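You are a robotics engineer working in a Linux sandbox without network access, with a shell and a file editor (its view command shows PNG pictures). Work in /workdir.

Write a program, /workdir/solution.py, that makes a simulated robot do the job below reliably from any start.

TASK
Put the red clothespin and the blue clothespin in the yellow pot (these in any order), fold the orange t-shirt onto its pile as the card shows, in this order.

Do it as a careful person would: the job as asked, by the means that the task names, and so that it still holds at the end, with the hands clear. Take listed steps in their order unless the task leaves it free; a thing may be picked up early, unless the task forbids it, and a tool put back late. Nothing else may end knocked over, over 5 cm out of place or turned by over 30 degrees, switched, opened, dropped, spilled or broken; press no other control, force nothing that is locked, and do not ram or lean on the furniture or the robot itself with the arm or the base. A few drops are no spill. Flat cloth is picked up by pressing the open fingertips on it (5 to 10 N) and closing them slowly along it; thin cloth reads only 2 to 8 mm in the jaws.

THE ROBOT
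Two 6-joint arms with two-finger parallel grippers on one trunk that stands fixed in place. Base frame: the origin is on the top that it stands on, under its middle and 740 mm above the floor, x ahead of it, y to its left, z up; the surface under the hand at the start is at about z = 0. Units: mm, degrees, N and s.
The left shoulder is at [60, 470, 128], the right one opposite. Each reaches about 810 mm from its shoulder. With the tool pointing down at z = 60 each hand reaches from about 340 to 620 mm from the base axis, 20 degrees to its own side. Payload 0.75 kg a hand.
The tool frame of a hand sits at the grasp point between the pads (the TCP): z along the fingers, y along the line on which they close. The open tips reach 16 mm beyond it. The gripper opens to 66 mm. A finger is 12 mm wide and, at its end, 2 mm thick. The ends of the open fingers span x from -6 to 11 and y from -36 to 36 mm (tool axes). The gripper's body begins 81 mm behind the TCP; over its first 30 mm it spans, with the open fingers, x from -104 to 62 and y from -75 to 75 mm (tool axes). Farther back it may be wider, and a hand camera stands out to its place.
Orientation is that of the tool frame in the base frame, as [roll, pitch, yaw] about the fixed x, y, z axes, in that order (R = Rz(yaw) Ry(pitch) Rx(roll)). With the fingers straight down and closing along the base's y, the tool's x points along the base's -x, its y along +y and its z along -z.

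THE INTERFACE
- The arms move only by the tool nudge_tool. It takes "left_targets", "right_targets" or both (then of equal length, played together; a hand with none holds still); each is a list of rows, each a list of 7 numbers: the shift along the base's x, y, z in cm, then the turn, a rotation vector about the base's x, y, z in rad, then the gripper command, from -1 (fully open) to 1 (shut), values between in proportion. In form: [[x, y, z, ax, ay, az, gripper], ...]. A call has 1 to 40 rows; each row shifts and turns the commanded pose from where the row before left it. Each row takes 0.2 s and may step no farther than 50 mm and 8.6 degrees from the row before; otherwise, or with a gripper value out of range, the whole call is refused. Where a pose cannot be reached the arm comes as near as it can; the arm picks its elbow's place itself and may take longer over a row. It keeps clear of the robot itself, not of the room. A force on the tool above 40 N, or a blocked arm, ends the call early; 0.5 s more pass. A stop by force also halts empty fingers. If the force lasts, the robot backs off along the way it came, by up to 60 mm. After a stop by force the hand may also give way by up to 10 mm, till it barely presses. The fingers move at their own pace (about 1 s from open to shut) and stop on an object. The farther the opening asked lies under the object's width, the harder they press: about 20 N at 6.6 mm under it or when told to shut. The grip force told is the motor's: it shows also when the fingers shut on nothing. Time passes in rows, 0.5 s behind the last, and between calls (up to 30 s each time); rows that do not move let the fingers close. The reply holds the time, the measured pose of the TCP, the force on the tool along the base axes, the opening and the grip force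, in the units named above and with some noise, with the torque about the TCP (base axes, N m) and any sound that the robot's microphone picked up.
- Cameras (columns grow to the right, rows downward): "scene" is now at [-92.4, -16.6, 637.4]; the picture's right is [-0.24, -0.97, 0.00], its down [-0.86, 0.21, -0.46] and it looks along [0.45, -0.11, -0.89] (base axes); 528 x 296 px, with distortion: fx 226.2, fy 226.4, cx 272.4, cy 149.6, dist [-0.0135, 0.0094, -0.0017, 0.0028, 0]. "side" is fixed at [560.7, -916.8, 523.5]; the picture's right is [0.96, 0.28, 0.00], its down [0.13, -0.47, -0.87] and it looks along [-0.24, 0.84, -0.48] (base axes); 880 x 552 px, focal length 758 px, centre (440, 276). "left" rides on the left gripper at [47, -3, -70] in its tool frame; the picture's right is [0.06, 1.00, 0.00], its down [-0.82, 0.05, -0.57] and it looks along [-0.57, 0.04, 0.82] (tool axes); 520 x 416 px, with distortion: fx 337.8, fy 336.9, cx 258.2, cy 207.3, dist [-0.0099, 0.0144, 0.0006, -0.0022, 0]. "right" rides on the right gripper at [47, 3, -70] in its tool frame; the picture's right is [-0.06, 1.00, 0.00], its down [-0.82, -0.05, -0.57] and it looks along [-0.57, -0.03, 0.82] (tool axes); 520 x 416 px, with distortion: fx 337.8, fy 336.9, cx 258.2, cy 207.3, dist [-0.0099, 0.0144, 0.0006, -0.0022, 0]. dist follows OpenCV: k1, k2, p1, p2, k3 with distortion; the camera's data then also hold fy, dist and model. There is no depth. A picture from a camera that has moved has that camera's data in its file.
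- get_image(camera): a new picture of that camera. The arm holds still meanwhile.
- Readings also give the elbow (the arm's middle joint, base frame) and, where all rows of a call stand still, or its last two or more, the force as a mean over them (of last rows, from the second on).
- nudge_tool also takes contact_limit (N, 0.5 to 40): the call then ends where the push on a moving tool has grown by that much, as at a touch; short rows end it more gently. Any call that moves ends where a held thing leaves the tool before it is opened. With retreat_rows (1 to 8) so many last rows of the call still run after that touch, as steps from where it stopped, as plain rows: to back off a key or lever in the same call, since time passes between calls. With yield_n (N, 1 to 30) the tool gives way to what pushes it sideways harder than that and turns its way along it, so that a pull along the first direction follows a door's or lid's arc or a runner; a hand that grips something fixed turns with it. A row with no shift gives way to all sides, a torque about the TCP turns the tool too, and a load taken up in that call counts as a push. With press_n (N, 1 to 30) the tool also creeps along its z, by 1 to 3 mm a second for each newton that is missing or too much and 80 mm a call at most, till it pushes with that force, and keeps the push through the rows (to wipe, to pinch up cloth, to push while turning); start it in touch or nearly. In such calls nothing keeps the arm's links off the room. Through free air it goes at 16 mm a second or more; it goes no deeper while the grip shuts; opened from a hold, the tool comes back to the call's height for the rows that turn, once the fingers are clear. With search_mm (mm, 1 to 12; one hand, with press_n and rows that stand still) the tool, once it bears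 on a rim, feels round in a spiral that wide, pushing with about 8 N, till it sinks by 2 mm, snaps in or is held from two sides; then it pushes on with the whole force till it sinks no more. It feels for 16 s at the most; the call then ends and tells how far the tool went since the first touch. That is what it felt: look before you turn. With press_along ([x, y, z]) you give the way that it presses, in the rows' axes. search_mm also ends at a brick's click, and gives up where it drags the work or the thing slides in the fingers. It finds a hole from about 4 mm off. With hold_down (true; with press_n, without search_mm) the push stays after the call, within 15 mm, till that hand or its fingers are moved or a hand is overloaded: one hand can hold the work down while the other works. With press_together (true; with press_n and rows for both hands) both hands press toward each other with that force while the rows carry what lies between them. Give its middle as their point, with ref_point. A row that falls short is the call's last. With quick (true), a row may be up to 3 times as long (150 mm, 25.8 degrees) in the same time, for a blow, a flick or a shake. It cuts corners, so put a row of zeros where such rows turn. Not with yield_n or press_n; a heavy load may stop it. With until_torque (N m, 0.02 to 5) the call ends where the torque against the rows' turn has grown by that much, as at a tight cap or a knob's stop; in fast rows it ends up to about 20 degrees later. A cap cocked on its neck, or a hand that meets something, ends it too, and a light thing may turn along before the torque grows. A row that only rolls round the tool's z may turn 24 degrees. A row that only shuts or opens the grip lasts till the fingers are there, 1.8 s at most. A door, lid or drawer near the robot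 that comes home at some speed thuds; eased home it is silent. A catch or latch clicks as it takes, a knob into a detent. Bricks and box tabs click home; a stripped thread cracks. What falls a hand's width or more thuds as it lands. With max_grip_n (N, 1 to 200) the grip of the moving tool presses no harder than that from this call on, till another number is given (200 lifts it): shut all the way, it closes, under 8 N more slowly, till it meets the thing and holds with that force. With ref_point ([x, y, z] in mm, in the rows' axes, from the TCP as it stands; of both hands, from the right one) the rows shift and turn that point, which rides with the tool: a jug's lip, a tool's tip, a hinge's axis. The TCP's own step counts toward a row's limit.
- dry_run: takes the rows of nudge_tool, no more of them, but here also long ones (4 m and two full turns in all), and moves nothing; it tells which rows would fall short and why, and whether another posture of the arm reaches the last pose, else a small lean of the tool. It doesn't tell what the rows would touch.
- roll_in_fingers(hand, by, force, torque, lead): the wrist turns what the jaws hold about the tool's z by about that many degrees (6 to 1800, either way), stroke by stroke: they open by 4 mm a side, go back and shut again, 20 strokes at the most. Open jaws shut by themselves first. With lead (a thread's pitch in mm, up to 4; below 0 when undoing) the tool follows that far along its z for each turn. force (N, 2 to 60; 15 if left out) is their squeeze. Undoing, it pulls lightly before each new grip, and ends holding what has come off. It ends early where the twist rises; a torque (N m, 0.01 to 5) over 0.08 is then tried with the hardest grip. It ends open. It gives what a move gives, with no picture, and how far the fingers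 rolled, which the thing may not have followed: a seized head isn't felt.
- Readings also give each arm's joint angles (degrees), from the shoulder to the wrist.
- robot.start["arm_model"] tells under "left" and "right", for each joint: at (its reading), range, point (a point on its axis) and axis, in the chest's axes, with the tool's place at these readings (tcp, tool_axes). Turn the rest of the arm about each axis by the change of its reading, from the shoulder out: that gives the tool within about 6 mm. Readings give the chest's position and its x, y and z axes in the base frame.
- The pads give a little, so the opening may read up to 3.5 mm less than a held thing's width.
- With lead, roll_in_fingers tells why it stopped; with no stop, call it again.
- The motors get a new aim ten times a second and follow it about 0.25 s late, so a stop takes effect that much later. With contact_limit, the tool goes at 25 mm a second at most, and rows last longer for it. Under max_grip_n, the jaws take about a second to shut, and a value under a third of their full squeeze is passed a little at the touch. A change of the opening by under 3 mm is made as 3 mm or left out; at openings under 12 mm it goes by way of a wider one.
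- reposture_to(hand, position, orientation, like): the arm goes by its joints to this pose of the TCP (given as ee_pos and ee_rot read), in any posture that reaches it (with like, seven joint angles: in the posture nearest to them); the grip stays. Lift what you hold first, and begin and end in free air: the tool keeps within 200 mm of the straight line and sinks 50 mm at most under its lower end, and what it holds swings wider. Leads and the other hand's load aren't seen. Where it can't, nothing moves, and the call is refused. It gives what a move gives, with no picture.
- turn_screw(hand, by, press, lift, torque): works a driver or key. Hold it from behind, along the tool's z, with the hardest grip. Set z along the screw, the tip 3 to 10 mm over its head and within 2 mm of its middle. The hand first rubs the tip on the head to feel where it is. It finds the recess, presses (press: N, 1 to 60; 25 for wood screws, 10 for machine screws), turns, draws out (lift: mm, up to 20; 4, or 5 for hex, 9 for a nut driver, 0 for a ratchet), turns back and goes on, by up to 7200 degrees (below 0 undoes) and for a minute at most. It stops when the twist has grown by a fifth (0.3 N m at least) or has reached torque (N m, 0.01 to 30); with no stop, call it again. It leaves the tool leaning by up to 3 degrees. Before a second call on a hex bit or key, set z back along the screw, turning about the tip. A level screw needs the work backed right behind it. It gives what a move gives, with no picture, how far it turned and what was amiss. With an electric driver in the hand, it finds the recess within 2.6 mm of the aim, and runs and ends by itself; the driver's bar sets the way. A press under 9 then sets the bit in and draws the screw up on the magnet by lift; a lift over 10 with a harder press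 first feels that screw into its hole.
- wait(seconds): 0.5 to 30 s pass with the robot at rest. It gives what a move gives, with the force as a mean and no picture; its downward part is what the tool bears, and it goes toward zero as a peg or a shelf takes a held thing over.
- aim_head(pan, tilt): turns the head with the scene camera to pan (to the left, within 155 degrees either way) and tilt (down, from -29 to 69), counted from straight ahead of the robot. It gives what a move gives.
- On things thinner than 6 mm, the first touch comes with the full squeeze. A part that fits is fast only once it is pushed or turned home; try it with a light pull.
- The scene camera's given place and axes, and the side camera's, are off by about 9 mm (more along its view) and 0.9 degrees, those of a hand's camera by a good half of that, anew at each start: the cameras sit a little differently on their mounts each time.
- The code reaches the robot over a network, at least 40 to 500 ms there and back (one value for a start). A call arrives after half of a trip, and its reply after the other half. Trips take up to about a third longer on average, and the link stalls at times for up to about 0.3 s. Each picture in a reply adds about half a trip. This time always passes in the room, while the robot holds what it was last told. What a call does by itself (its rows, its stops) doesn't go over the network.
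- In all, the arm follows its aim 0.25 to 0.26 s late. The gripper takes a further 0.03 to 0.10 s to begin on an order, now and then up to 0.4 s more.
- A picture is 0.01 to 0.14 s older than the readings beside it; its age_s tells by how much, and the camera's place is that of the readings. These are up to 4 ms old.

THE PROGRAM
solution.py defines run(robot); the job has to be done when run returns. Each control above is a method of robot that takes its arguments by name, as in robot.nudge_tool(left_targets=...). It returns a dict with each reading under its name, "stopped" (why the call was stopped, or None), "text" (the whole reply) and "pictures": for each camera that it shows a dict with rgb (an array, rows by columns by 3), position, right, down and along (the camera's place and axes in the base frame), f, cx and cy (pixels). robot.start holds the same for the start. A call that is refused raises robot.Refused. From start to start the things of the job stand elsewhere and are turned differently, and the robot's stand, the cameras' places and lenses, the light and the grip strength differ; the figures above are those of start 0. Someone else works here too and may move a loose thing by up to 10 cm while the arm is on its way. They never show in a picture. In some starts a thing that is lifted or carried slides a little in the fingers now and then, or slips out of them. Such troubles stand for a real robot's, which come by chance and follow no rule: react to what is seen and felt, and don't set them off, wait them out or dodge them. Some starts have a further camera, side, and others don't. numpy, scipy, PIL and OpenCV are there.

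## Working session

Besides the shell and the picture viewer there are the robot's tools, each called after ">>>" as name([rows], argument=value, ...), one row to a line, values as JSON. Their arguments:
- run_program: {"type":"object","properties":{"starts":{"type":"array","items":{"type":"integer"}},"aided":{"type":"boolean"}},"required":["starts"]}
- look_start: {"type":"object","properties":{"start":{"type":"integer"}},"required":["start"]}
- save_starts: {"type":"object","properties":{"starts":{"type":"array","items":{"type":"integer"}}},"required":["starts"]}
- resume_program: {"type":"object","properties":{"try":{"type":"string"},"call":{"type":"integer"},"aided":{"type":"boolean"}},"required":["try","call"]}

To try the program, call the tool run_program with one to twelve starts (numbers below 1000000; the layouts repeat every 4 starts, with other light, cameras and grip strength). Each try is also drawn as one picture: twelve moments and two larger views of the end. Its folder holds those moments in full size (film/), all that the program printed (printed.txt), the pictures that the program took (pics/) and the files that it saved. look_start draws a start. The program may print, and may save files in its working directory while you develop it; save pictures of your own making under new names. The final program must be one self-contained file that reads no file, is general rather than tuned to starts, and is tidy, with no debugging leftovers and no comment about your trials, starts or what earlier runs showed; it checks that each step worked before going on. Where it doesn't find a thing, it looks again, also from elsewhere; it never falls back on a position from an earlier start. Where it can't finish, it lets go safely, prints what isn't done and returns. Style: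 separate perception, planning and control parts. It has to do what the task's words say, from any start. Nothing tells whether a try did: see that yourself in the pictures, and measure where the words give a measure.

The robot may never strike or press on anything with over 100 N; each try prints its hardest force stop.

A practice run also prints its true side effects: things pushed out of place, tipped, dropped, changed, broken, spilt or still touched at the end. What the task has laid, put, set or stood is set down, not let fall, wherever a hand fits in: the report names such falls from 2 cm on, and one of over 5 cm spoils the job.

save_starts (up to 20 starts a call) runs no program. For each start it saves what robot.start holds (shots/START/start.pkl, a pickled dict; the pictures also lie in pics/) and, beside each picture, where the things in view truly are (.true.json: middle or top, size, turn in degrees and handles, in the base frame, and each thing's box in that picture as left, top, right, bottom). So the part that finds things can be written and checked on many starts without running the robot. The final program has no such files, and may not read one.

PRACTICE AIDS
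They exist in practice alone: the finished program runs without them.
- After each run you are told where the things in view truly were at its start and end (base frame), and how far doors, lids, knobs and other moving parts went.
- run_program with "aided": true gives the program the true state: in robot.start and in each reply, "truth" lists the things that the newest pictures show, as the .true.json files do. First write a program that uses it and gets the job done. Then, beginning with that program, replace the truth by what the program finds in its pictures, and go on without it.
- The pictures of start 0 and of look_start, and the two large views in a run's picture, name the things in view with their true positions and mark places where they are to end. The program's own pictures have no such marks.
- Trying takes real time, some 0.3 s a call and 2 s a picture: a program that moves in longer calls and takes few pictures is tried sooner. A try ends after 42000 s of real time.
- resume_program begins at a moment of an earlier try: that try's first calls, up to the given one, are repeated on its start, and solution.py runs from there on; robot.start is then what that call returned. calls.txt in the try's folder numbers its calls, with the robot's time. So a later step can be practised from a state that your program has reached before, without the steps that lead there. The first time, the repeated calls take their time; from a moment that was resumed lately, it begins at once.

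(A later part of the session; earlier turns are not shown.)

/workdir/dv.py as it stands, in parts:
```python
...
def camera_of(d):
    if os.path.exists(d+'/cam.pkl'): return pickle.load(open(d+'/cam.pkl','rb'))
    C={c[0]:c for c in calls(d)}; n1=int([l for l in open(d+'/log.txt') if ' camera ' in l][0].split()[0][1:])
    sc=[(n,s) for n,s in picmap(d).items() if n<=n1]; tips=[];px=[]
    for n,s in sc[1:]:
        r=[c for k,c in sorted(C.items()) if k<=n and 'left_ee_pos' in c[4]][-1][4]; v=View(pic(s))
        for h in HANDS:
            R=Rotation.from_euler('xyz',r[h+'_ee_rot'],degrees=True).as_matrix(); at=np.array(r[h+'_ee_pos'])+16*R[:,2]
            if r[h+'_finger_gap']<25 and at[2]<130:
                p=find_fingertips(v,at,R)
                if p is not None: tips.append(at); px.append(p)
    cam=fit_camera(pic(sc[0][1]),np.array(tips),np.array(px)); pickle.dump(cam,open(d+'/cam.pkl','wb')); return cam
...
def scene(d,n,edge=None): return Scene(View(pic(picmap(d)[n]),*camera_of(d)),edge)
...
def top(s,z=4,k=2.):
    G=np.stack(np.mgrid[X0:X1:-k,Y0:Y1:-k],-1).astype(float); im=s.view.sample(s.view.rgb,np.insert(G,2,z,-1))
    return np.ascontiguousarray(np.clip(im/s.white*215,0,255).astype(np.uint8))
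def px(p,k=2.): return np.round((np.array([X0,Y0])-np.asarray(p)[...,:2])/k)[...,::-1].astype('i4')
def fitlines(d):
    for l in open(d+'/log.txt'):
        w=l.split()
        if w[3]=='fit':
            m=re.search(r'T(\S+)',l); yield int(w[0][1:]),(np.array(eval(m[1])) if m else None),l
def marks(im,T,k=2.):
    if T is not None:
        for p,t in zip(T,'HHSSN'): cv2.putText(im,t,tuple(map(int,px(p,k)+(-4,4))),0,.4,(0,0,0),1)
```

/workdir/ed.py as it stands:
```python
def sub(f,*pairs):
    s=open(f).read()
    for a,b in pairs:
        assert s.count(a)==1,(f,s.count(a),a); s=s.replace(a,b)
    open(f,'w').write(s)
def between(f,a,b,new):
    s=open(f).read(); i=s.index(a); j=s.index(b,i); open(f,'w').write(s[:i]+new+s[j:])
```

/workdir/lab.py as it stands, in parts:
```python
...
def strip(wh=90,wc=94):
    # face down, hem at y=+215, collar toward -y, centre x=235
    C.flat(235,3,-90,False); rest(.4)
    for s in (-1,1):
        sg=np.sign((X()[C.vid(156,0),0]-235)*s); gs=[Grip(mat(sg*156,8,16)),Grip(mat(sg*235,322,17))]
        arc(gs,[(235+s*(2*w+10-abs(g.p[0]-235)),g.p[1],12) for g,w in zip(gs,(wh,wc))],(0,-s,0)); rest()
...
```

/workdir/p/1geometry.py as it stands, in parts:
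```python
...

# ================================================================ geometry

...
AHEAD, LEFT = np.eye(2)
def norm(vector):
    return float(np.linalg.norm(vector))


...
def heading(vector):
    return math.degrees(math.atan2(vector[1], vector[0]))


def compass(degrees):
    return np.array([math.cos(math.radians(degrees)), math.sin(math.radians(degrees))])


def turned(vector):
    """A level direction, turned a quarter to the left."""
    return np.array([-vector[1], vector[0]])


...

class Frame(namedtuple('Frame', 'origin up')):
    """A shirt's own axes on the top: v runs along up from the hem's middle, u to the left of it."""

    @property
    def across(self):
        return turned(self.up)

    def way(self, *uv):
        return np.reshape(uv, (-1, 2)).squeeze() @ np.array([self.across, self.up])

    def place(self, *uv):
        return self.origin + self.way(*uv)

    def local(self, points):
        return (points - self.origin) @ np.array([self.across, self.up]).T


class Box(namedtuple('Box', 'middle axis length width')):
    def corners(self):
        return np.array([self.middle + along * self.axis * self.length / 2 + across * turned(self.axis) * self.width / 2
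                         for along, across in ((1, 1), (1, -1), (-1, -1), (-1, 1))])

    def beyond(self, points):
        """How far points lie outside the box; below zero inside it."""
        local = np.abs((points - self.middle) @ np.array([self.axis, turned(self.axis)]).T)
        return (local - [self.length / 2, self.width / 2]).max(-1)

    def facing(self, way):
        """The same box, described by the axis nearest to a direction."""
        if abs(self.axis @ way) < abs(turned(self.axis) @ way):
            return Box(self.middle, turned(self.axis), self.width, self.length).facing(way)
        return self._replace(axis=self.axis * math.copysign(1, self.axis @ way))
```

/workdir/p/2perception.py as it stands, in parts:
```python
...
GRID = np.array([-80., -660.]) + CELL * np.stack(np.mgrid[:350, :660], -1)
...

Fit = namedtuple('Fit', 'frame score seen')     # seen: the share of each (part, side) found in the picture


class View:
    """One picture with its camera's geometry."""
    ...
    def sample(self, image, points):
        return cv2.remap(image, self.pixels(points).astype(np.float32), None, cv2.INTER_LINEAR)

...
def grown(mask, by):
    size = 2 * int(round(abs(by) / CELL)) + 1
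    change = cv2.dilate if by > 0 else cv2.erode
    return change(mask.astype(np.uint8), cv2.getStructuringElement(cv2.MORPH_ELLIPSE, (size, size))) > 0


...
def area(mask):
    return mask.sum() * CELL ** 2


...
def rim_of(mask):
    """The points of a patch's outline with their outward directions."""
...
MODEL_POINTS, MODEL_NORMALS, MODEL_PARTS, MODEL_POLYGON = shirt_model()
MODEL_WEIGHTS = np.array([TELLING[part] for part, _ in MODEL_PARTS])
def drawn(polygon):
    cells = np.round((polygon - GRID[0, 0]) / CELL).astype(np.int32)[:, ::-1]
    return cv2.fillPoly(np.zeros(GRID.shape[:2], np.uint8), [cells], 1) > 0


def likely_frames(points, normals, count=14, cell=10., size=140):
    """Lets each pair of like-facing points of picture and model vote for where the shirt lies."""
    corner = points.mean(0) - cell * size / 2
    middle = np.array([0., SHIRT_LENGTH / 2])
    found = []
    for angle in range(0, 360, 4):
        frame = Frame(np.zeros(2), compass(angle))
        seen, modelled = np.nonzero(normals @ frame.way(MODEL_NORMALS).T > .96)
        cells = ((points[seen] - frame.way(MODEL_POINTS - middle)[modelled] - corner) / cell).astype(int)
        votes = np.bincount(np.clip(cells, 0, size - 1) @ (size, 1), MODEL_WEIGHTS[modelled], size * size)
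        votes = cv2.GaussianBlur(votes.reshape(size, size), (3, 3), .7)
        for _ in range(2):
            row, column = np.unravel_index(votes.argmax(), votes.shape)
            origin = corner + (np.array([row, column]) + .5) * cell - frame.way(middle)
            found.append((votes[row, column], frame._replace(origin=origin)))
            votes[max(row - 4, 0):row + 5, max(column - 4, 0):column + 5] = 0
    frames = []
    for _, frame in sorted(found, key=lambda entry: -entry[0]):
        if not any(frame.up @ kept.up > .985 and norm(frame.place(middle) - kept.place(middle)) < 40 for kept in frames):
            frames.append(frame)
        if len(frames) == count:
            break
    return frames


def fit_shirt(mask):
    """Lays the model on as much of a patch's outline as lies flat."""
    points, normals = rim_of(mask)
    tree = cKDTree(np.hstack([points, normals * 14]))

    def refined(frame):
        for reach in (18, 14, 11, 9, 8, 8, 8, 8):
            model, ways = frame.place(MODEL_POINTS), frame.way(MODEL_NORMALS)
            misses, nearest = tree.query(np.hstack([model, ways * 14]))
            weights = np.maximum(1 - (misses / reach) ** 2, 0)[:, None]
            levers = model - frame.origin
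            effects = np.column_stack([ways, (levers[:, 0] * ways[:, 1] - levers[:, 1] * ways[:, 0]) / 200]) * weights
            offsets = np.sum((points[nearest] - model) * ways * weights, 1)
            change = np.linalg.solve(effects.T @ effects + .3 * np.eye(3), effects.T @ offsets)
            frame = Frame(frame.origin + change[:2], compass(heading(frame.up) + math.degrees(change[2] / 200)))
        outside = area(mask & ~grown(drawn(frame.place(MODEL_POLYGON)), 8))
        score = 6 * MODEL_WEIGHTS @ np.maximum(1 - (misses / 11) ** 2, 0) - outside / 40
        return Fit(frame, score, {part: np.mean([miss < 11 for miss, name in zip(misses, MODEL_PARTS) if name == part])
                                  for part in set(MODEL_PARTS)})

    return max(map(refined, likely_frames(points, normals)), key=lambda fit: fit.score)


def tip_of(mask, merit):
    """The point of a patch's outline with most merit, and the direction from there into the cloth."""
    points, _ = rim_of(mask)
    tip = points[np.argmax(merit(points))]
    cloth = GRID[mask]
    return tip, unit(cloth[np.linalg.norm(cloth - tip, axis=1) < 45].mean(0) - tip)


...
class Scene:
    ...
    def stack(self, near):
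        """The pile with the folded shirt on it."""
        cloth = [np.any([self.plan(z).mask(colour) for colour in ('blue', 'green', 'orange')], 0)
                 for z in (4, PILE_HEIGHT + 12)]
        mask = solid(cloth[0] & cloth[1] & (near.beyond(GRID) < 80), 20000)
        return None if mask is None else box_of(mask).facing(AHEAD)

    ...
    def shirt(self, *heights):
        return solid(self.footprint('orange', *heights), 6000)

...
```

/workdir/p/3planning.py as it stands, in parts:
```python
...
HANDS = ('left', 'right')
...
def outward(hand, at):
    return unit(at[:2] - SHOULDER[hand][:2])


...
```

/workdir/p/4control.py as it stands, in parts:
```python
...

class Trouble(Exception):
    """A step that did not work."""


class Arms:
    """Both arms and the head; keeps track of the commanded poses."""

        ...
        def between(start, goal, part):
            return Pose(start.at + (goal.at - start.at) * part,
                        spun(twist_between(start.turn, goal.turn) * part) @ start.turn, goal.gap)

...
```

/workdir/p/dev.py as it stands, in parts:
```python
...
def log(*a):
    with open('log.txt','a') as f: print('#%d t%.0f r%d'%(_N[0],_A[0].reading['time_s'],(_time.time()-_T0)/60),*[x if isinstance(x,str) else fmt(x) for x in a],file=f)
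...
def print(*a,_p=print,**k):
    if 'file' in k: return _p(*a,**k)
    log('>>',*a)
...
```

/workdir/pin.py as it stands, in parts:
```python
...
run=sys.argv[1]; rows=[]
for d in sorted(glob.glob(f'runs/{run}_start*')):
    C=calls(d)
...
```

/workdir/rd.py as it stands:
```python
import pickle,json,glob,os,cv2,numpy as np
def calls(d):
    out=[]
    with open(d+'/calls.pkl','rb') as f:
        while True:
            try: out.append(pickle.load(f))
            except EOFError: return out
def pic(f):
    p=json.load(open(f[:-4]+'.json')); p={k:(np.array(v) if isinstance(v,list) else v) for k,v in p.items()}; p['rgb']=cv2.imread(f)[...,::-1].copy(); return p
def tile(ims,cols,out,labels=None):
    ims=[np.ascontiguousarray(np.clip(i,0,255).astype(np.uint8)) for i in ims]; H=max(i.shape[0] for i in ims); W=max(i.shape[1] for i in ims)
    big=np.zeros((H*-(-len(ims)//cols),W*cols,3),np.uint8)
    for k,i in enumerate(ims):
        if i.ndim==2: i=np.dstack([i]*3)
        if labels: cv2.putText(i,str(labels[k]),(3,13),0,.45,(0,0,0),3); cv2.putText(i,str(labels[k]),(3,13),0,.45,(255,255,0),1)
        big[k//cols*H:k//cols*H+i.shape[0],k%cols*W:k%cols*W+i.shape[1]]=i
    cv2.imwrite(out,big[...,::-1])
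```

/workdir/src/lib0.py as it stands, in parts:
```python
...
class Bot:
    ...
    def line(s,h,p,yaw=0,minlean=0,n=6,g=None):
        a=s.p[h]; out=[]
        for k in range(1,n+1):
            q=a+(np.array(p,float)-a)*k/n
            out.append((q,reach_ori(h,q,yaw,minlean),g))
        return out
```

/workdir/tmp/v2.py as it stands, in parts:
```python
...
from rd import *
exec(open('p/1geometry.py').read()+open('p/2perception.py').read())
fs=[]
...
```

```bash
cd /workdir; python3 - <<'E'
from ed import *
between('p/1geometry.py',"class Frame(","class Box(",'''class Frame(namedtuple('Frame', 'origin up scale', defaults=(1.,))):
    """A shirt's own axes on the top: v runs along up from the hem's middle, u to the left of it."""

    @property
    def across(self):
        return turned(self.up)

    def way(self, *uv):
        return np.reshape(uv, (-1, 2)).squeeze() @ np.array([self.across, self.up])

    def place(self, *uv):
        return self.origin + self.scale * self.way(*uv)

    def local(self, points):
        return (points - self.origin) @ np.array([self.across, self.up]).T / self.scale


class Line(namedtuple('Line', 'at normal')):
    def depth(self, points):
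        return (points - self.at) @ self.normal

    def mirrored(self, points):
        return points - 2 * np.multiply.outer(self.depth(points), self.normal)

    def mirrored_ways(self, ways):
        return self.mirrored(self.at + ways) - self.at


''')
sub('p/2perception.py',("Fit = namedtuple('Fit', 'frame score seen')     # seen: the share of each (part, side) found in the picture\n\n\n","\n"))
between('p/2perception.py',"def fit_shirt(mask):","def tip_of(",'''def straight_edge(points, normals, outward):
    """The line along the longest straight piece of an outline that faces about outward."""
    facing = points[normals @ outward > .8]
    if len(facing) < 8:
        raise Trouble('no straight edge is seen')

    def along(angle):
        depths = facing @ compass(angle)
        near = np.abs(depths - depths[:, None]) < 4
        return facing[near[near.sum(1).argmax()]]

    piece = max((along(heading(outward) + change) for change in range(-20, 21, 2)), key=len)
    normal = np.linalg.eigh(np.cov(piece.T))[1][:, 0]
    return Line(piece.mean(0), normal * math.copysign(1, -normal @ outward))


class Fit(namedtuple('Fit', 'frame crease score found')):
    """The shirt as a flat model whose part before the crease is folded over; found marks its outline's points."""

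    def place(self, u, v):
        at = self.frame.place(u, v)
        return at if self.crease.depth(at) > 0 else self.crease.mirrored(at)

    def way(self, u, v, way):
        way = self.frame.way(way)
        return way if self.crease.depth(self.frame.place(u, v)) > 0 else self.crease.mirrored_ways(way)

    def seen(self, part, side, near=None):
        """The share of a part of the outline that was found; of all of it, or of what is near a point (u, v)."""
        chosen = np.array([name == (part, side) for name in MODEL_PARTS])
        if near is not None:
            chosen &= np.linalg.norm(MODEL_POINTS - near, axis=1) < 90
        return self.found[chosen].mean()

    def overlap(self, u, v):
        """How deep a point lies within the part on the crease's other side; below zero clear of it."""
        twin = self.frame.local(self.crease.mirrored(self.frame.place(u, v)))
        return cv2.pointPolygonTest(MODEL_POLYGON.astype(np.float32), tuple(twin.tolist()), True)


def fit_shirt(mask):
    """Lays the model on a patch, as a shirt comes to lie that is drawn toward the robot by two points."""
    points, normals = rim_of(mask)
    crease = straight_edge(points, normals, -AHEAD)
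    free = (crease.depth(points) > 14) | (normals @ crease.normal > -.7)
    points = np.vstack([points[free], crease.mirrored(points[free])])
    normals = np.vstack([normals[free], crease.mirrored_ways(normals[free])])
    tree = cKDTree(np.hstack([points, normals * 16]))
    beyond, wide = crease.depth(GRID) > 0, grown(mask, 10)

    def refined(frame):
        for reach in (22, 18, 15, 13, 11, 10, 10, 10):
            model, ways = frame.place(MODEL_POINTS), frame.way(MODEL_NORMALS)
            misses, nearest = tree.query(np.hstack([model, ways * 16]))
            weights = np.maximum(1 - (misses / reach) ** 2, 0)[:, None]
            levers = (model - frame.origin) / 200
            effects = np.column_stack([ways, np.sum(levers * ways[:, ::-1] * (1, -1), 1), np.sum(levers * ways, 1)]) * weights
            offsets = np.sum((points[nearest] - model) * ways * weights, 1)
            change = np.linalg.solve(effects.T @ effects + np.diag([.3, .3, .3, 4]),
                                     effects.T @ offsets - (0, 0, 0, 800 * (frame.scale - 1)))
            frame = Frame(frame.origin + change[:2], compass(heading(frame.up) + math.degrees(change[2] / 200)),
                          frame.scale + change[3] / 200)
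        polygon = frame.place(MODEL_POLYGON)
        covered = drawn(polygon) | drawn(crease.mirrored(polygon))
        amiss = area(mask & beyond & ~grown(covered, 10)) / 30 + area(covered & beyond & ~wide) / 60
        return Fit(frame, crease, 6 * MODEL_WEIGHTS @ np.maximum(1 - (misses / 14) ** 2, 0) - amiss, misses < 14)

    fit = max(map(refined, likely_frames(points, normals, crease)), key=lambda fit: fit.score)
    return fit


''')
sub('p/2perception.py',("def likely_frames(points, normals, count=14, cell=10., size=140):","def likely_frames(points, normals, crease, count=16, cell=10., size=140):"),
("""        for _ in range(2):
            row, column""","""        votes[crease.depth(middles) < -15] = 0
        for _ in range(2):
            row, column"""),
("""            origin = corner + (np.array([row, column]) + .5) * cell - frame.way(middle)
            found.append((votes[row, column], frame._replace(origin=origin)))
""","""            found.append((votes[row, column], frame._replace(origin=middles[row, column] - frame.way(middle))))
"""),
("    found = []\n","    middles = corner + cell * (np.stack(np.mgrid[:size, :size], -1) + .5)\n    found = []\n"),
("""    fit = max(map(refined, likely_frames(points, normals, crease)), key=lambda fit: fit.score)
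    return fit
""","""    return max(map(refined, likely_frames(points, normals, crease)), key=lambda fit: fit.score)
"""))
sub('p/4control.py',('''class Trouble(Exception):
    """A step that did not work."""


''',''))
sub('p/1geometry.py',("# ================================================================ geometry",'''
class Trouble(Exception):
    """A step that did not work."""


# ================================================================ geometry'''))
E
cat > fits.py <<'E'
from dv import *
import time
run=sys.argv[1]; sel=sys.argv[2]; ims=[];lab=[]; k=float(os.environ.get('K',2.4))
KEY=[(156,0),(-156,0),(248,315),(-248,315)]
for d in sorted(glob.glob(f'runs/{run}_start*'),key=lambda s:int(s.split('start')[1])):
    st=d.split('start')[1]; L=open(d+'/log.txt').read().split('\n')
    if sys.argv[3:] and st not in sys.argv[3:]: continue
    for i,(n,T,l) in enumerate(fitlines(d)):
        j=L.index(l.strip('\n')); prev=[x for x in L[:j] if ' pinch {' in x]
        kind='0' if not prev else 's' if 'l:G' in prev[-1] and 'r:G' in prev[-1] else 'd'
        if kind not in sel: continue
        s=scene(d,n); m=s.shirt(4); t=time.time(); F=fit_shirt(m); t=time.time()-t; im=top(s,4,k)
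        for p,f in zip(MODEL_POINTS,F.found): cv2.circle(im,tuple(map(int,px(F.place(*p),k))),1,(0,120,0) if f else (0,0,255),-1)
        marks(im,T,k); e=''
        if T is not None:
            P=np.array([F.place(*q) for q in KEY]); e=min((np.linalg.norm(P[o]-T[:4],axis=1) for o in ([0,1,3,2],[1,0,2,3])),key=sum).mean(); e='e%d'%e
        act=''
        if 'choose' in globals():
            act,gs=choose(m,F,s)
            for h,g in gs.items():
                c=turned(compass(g.yaw))*g.gap/2; cv2.line(im,*[tuple(map(int,px(g.at+q*c,k))) for q in (1,-1)],(255,0,0) if h=='left' else (160,0,255),2)
        ims.append(im); lab.append('%s#%d %d s%d %s %s'%(st,n,F.score,100*F.frame.scale,e,act))
print(len(ims),t); per=int(os.environ.get('PER',24)); cols=int(os.environ.get('COLS',6))
for i in range(0,len(ims),per): tile(ims[i:i+per],cols,'tmp/a%d.png'%(i//per),lab[i:i+per])
E
K=2.6 COLS=7 PER=42 ./py fits.py 021 d
```

```text
41 0.12486791610717773
```

View /workdir/tmp/a0.png

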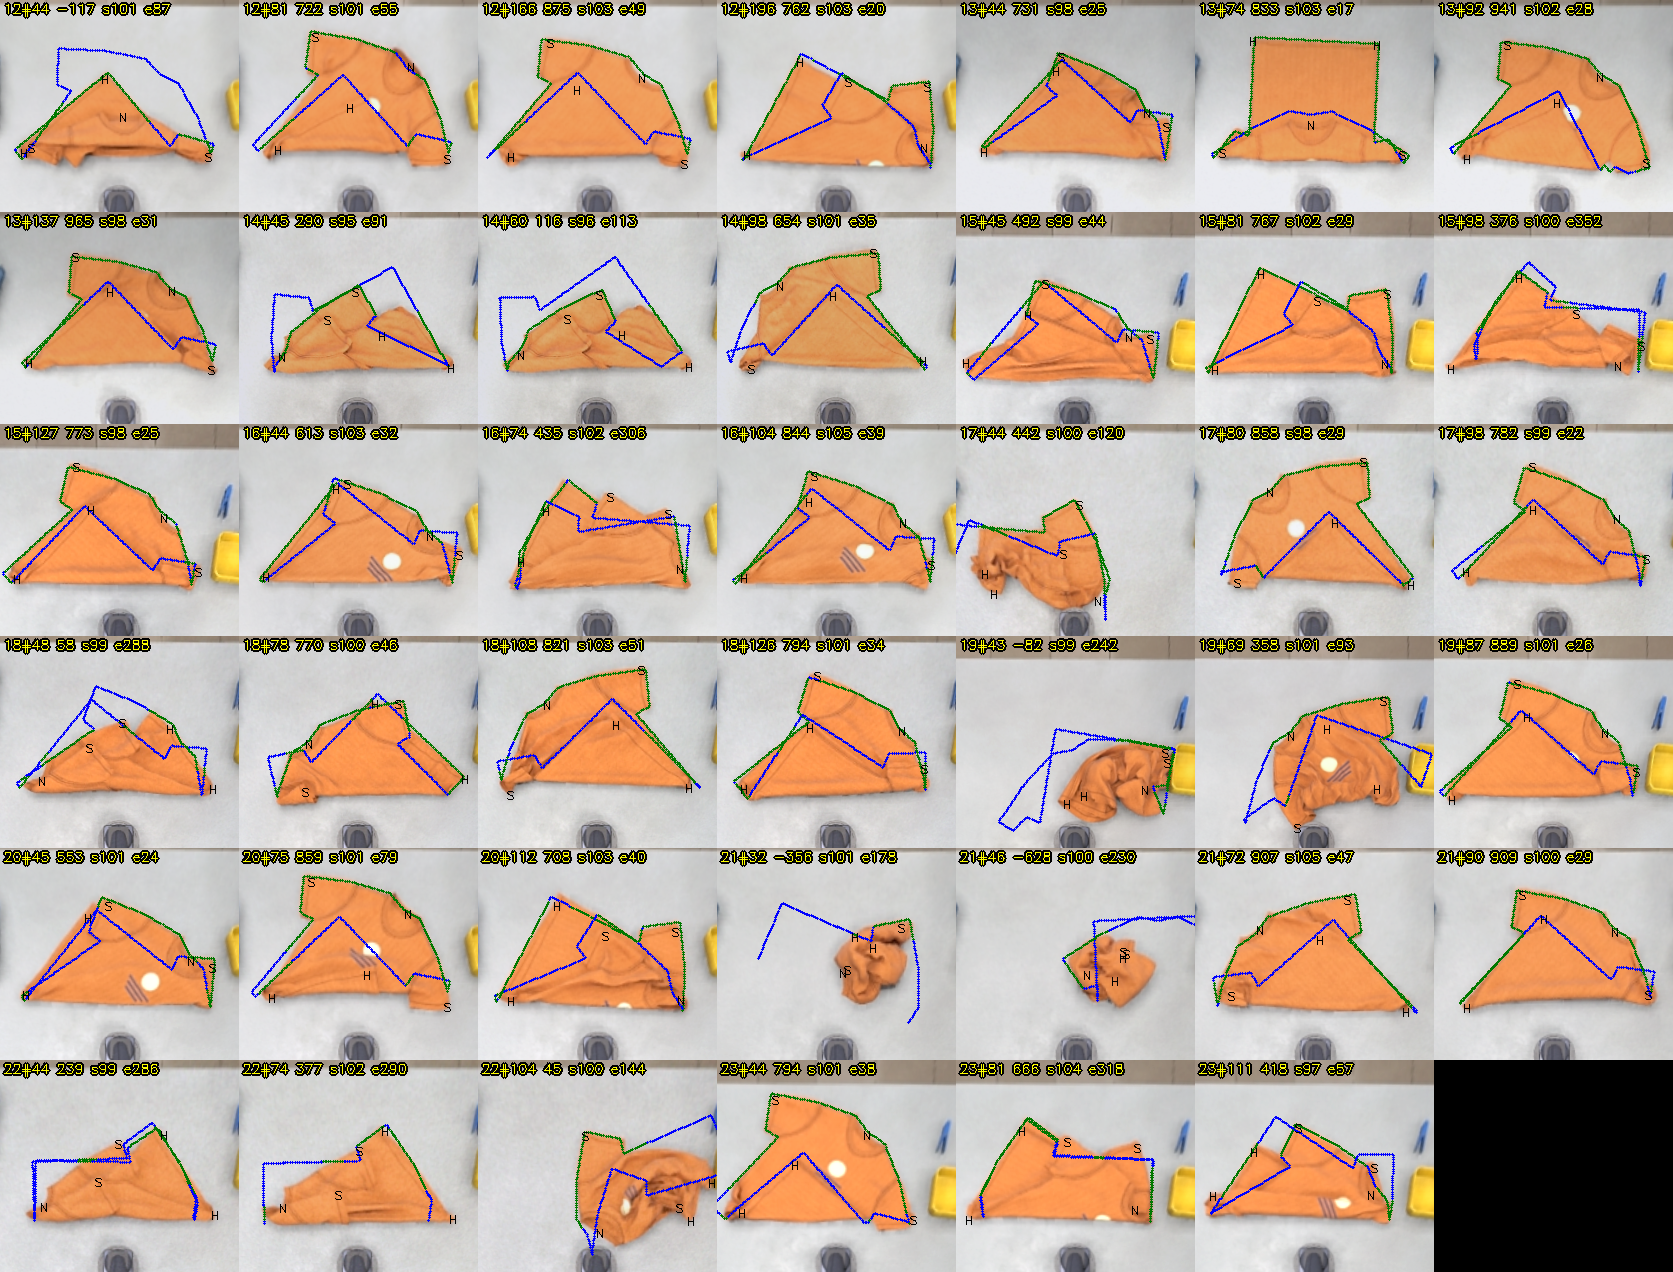

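```bash
cd /workdir; python3 - <<'E'
from ed import *
sub('p/2perception.py',("        votes[crease.depth(middles) < -15] = 0\n","        votes[crease.depth(middles) < (90 if abs(frame.up @ crease.normal) < .24 else -15)] = 0\n"))
E
cat > tmp/v5.py <<'E'
from dv import *
ims=[];lab=[]
for a in '12#90 12#99 12#108 12#175 13#101 15#136 16#113 16#122 16#131 17#107 17#116 19#96 20#121 21#99 21#108'.split():
    st,n=a.split('#'); d=f'runs/021_start{st}'; s=scene(d,int(n)); m=s.shirt(4); F=fit_shirt(m); T=[t for k,t,l in fitlines(d) if k==int(n)][0]; l=[l for k,t,l in fitlines(d) if k==int(n)][0]
    C=[c for c in calls(d) if c[0]==int(n)-3][0]; hs=[F.frame.local(np.array(C[4][h+'_ee_pos'][:2])).round() for h in HANDS]
    G=np.stack(np.mgrid[170:-190:-2,-20:440:2],-1).astype(float); P=F.frame.place(G.reshape(-1,2)).reshape(G.shape)
    im=s.view.sample((s.view.rgb/s.white).astype('f4'),np.insert(P,2,4,-1)); v=np.log(im[...,0]+.02)
    band=cv2.GaussianBlur(v,(0,0),2.)-cv2.GaussianBlur(v,(0,0),9.); inner=(G[...,0]>-105)&(G[...,0]<130)&(G[...,1]>40)&(G[...,1]<255)
    print(a,'%d s%.3f h%d'%(F.score,F.frame.scale,heading(F.frame.up)),' '.join('%s%s%.1f'%(p[:2],'+-'[k<0],F.seen(p,k)) for p,k in (('hem',1),('hem',-1),('side',1),('cuff',1),('sleeve',1),('shoulder',1),('shoulder',-1))),hs,'H',F.frame.local(T[:2,:2]).round().tolist(),l.split()[-1],'wr %.1f'%(100*np.percentile(-band[inner],99)))
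    ims.append(np.clip((v-np.median(v[inner]))*500+160,0,255)); lab.append(a)
tile(ims,5,'tmp/a.png',lab)
E
./py tmp/v5.py | sed 's/array//g; s/\.,/,/g; s/\.0,/,/g; s/  */ /g'
```

```text
12#90 698 s1.002 h-80 he+0.0 he-0.7 si+0.8 cu+1.0 sl+1.0 sh+1.0 sh-1.0 [([-72, 20.]), ([-148, 366.])] H [[-91, 33.0], [107, 53.0]] 37 wr 6.8
12#99 830 s1.001 h-83 he+0.7 he-1.0 si+0.9 cu+1.0 sl+1.0 sh+1.0 sh-1.0 [([-109, 23.]), ([-175, 357.])] H [[119, 22.0], [-83, 14.0]] 32 wr 4.7
12#108 835 s0.986 h-86 he+1.0 he-1.0 si+1.0 cu+0.6 sl+1.0 sh+1.0 sh-1.0 [([-130, 15.]), ([-176, 359.])] H [[-127, 2.0], [109, 6.0]] 34 wr 3.7
12#175 981 s1.016 h-87 he+1.0 he-0.9 si+1.0 cu+1.0 sl+1.0 sh+1.0 sh-1.0 [([-116, 31.]), ([-149, 361.])] H [[149, 6.0], [-149, 22.0]] 28 wr 8.2
13#101 748 s0.989 h-86 he+0.8 he-1.0 si+0.6 cu+1.0 sl+1.0 sh+1.0 sh-1.0 [([-90, 16.]), ([-134, 357.])] H [[-70, 0.0], [108, -13.0]] 29 wr 5.7
15#136 945 s1.027 h-90 he+1.0 he-1.0 si+1.0 cu+1.0 sl+1.0 sh+1.0 sh-1.0 [([-116, 20.]), ([-136, 349.])] H [[151, 4.0], [-145, 10.0]] 27 wr 13.2
16#113 968 s1.026 h-87 he+1.0 he-1.0 si+1.0 cu+1.0 sl+1.0 sh+1.0 sh-1.0 [([-116, 28.]), ([-151, 363.])] H [[-130, 20.0], [140, 15.0]] 31 wr 3.0
16#122 982 s1.034 h-87 he+1.0 he-1.0 si+1.0 cu+1.0 sl+1.0 sh+1.0 sh-1.0 [([-131, 21.]), ([-171, 354.])] H [[136, 3.0], [-136, 16.0]] 35 wr 11.4
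16#131 1013 s1.035 h-87 he+1.0 he-1.0 si+1.0 cu+1.0 sl+1.0 sh+1.0 sh-1.0 [([-134, 18.]), ([-173, 358.])] H [[-144, 14.0], [137, 7.0]] 25 wr 1.1
17#107 783 s0.949 h-77 he+1.0 he-0.3 si+1.0 cu+1.0 sl+0.8 sh+1.0 sh-0.9 [([-63, -5.]), ([-165, 340.])] H [[-82, -18.0], [120, 4.0]] 32 wr 5.7
17#116 1006 s1.007 h-86 he+1.0 he-1.0 si+1.0 cu+1.0 sl+1.0 sh+1.0 sh-1.0 [([-120, 22.]), ([-168, 357.])] H [[134, -1.0], [-146, 20.0]] 27 wr 9.6
19#96 714 s0.998 h-78 he+0.9 he-0.6 si+0.9 cu+1.0 sl+0.1 sh+1.0 sh-0.9 [([-72, 6.]), ([-162, 333.])] H [[-69, -8.0], [114, 2.0]] 33 wr 9.3
20#121 981 s1.029 h-84 he+1.0 he-1.0 si+1.0 cu+1.0 sl+1.0 sh+1.0 sh-1.0 [([-135, 6.]), ([-186, 339.])] H [[127, 1.0], [-131, 7.0]] 28 wr 9.9
21#99 976 s1.036 h-91 he+1.0 he-1.0 si+1.0 cu+1.0 sl+1.0 sh+1.0 sh-1.0 [([-133, 22.]), ([-143, 358.])] H [[137, 3.0], [-145, 9.0]] 21 wr 12.5
21#108 1018 s1.045 h-91 he+1.0 he-1.0 si+1.0 cu+1.0 sl+1.0 sh+1.0 sh-1.0 [([-140, 12.]), ([-159, 350.])] H [[-153, 7.0], [144, 8.0]] 31 wr 0.8
```

View /workdir/tmp/a.png

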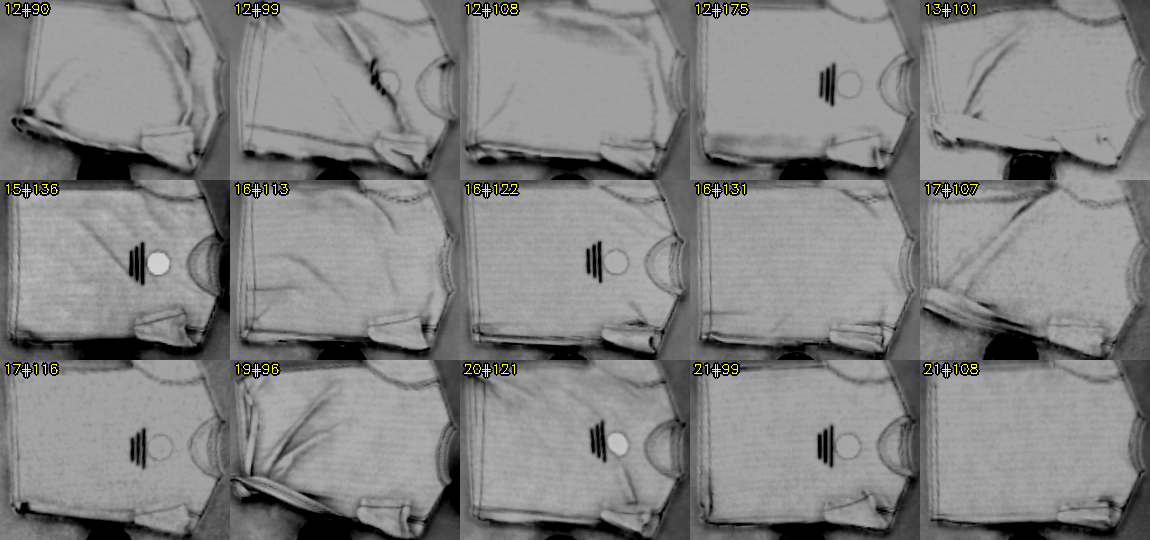

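```bash
cd /workdir; tail -n 9 runs/021_start14/log.txt | cut -c1-220; sed -n '/^#132/,/^#140/p' runs/021_start12/log.txt | cut -c1-220; ./py - <<'E'
from rd import *
for d,a,b in (('runs/021_start14',127,132),('runs/021_start12',132,138)):
    for c in calls(d):
        if a<=c[0]<=b and 'left_finger_gap' in c[4]: print(c[0],c[4]['time_s'],c[4]['left_finger_gap'],c[4]['right_finger_gap'],c[4]['stopped'],c[4]['text'][-150:].replace('\n','|'))
E
```

```text
#115 t238 r89 pinch {l:G([304,55] y-35 g50)}
#119 t247 r94 pinched True l [302,52,3] e[0,0,0] L0 g2.2 | r [168,-195,72] e[3,-5,-11] L1 g4.0
#120 t249 r95 let go l [300,56,110] e[-2,4,-23] L2 g2.2 | r [168,-196,72] e[3,-6,-11] L1 g4.0
#124 t256 r99 hang 488 l [375,-70,519] e[5,-5,-21] L83 g2.2 T[[396,-91],[354,-7],[401,-56],[343,-95],[401,-132]] open 0.10 top 535
#126 t260 r100 pinch {r:G([390,-84] y45 g50)}
#130 t270 r103 pinched True l [166,189,245] e[1,-1,-8] L1 g2.2 | r [388,-79,4] e[0,0,0] L0 g0.8
#131 t273 r105 >> trouble: what was held slipped out
#131 t273 r105 RECOVER l [573,234,306] e[-2,1,-14] L29 g2.2 | r [575,-233,312] e[0,0,-8] L32 g0.5
#131 t273 r105 TIME
#132 t274 r107 fit 261 o[341,-180] up132 cu-sl- mask64236 T[[185,199],[279,210],[317,-135],[305,-141],[308,-208]] open 0.41 top 46
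#136 t283 r109 hang 480 r [371,70,517] e[1,5,-23] L83 g1.4 T[[313,70],[410,133],[414,84],[384,74],[434,80]] open 0.11 top 528
#137 t286 r109 >> trouble: what was held slipped out
#137 t286 r109 RECOVER r [170,-190,237] e[5,0,-8] L0 g0.2
#140 t290 r110 fit 310 o[522,-250] up147 ar+ne-sl+ mask49136 T[[281,53],[265,-102],[208,-214],[336,16],[243,-164]] open 0.33 top 58
127 264.1 2.2 50.0 None s z of: [170.0, -180.0]|chest position: [-0.1, 0.1, 128.2]|chest axes: [[1.0, 0.0, 0.0], [0.0, 1.0, 0.0], [0.0, 0.0, 1.0]]|head pan, tilt: [0.0, 60.0]
128 265.2 2.2 50.0 None s z of: [170.0, -180.0]|chest position: [-0.1, 0.1, 128.2]|chest axes: [[1.0, 0.0, 0.0], [0.0, 1.0, 0.0], [0.0, 0.0, 1.0]]|head pan, tilt: [0.0, 60.0]
129 267.1 2.2 50.0 None  [170.0, -180.0]|chest position: [-0.1, 0.1, 128.2]|chest axes: [[1.0, 0.0, 0.0001], [0.0, 1.0, 0.0], [-0.0001, 0.0, 1.0]]|head pan, tilt: [0.0, 60.0]
130 269.5 2.2 0.8 None  [170.0, -180.0]|chest position: [-0.1, 0.1, 128.2]|chest axes: [[1.0, 0.0, 0.0001], [0.0, 1.0, 0.0], [-0.0001, 0.0, 1.0]]|head pan, tilt: [0.0, 60.0]
131 273.4 2.2 0.5 None s z of: [150.0, -190.0]|chest position: [-0.1, 0.1, 128.2]|chest axes: [[1.0, 0.0, 0.0], [0.0, 1.0, 0.0], [0.0, 0.0, 1.0]]|head pan, tilt: [0.0, 60.0]
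133 278.9 66.0 1.4 None s z of: [170.0, -170.0]|chest position: [-0.1, 0.2, 128.0]|chest axes: [[1.0, 0.0, 0.0], [0.0, 1.0, 0.0], [0.0, 0.0, 1.0]]|head pan, tilt: [0.0, 60.0]
134 280.2 66.0 1.4 None s z of: [170.0, -170.0]|chest position: [-0.1, 0.2, 128.0]|chest axes: [[1.0, 0.0, 0.0], [0.0, 1.0, 0.0], [0.0, 0.0, 1.0]]|head pan, tilt: [0.0, 60.0]
135 282.8 66.0 1.4 None s z of: [170.0, -170.0]|chest position: [-0.1, 0.2, 128.0]|chest axes: [[1.0, 0.0, 0.0], [0.0, 1.0, 0.0], [0.0, 0.0, 1.0]]|head pan, tilt: [0.0, 60.0]
137 286.0 66.0 0.2 None s z of: [170.0, -170.0]|chest position: [-0.1, 0.2, 128.0]|chest axes: [[1.0, 0.0, 0.0], [0.0, 1.0, 0.0], [0.0, 0.0, 1.0]]|head pan, tilt: [0.0, 60.0]
138 288.2 66.0 66.0 None s z of: [170.0, -170.0]|chest position: [-0.1, 0.2, 128.0]|chest axes: [[1.0, 0.0, 0.0], [0.0, 1.0, 0.0], [0.0, 0.0, 1.0]]|head pan, tilt: [0.0, 60.0]
```

```bash
cd /workdir; ./py - <<'E'
from rd import *
for d in sorted(glob.glob('runs/021_start*')):
    print(d[-2:],[(c[4]['left_finger_gap'],c[4]['right_finger_gap']) for c in calls(d)[:16] if 'left_finger_gap' in c[4] and c[4]['left_finger_gap']<20][1::2],calls(d)[8][4].get('left_gripper_force'))
E
grep -n "def pinch" -A22 p/4control.py | head -5
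```

```text
12 [(0.0, 0.0), (0.0, 0.0), (0.0, 0.0), (0.0, 0.0)] 25.3
13 [(0.0, 0.0), (0.0, 0.0), (0.0, 0.0), (0.0, 0.0)] 24.2
14 [(0.0, 0.0), (0.0, 0.0), (0.0, 0.0), (0.0, 0.0)] 16.4
15 [(0.0, 0.0), (0.0, 0.0), (0.0, 0.0), (0.0, 0.0)] 25.5
16 [(0.0, 0.0), (0.0, 0.0), (0.0, 0.0), (0.0, 0.0)] 24.4
17 [(0.0, 0.0), (0.0, 0.0), (0.0, 0.0), (0.0, 0.0)] 23.1
18 [(0.0, 0.0), (0.0, 0.0), (0.0, 0.0), (0.0, 0.0)] 24.2
19 [(0.0, 0.0), (0.0, 0.0), (0.0, 0.0), (0.0, 0.0)] 24.5
20 [(0.0, 0.0), (0.0, 0.0), (0.0, 0.0), (0.0, 0.0)] 26.0
21 [(0.0, 0.0), (0.0, 0.0), (0.0, 0.0), (0.0, 0.0)] 17.9
22 [(0.0, 0.0), (0.0, 0.0), (0.0, 0.0), (0.0, 0.0)] 17.0
23 [(0.0, 0.0), (0.0, 0.0), (0.0, 0.0), (0.0, 0.0)] 23.4
128:    def pinch(self, grasps):
129-        if not self.try_pinch(grasps, 3):
130-            raise Trouble('the fingers found no cloth')
131-
132-    def grab(self, hand, grasp):
```

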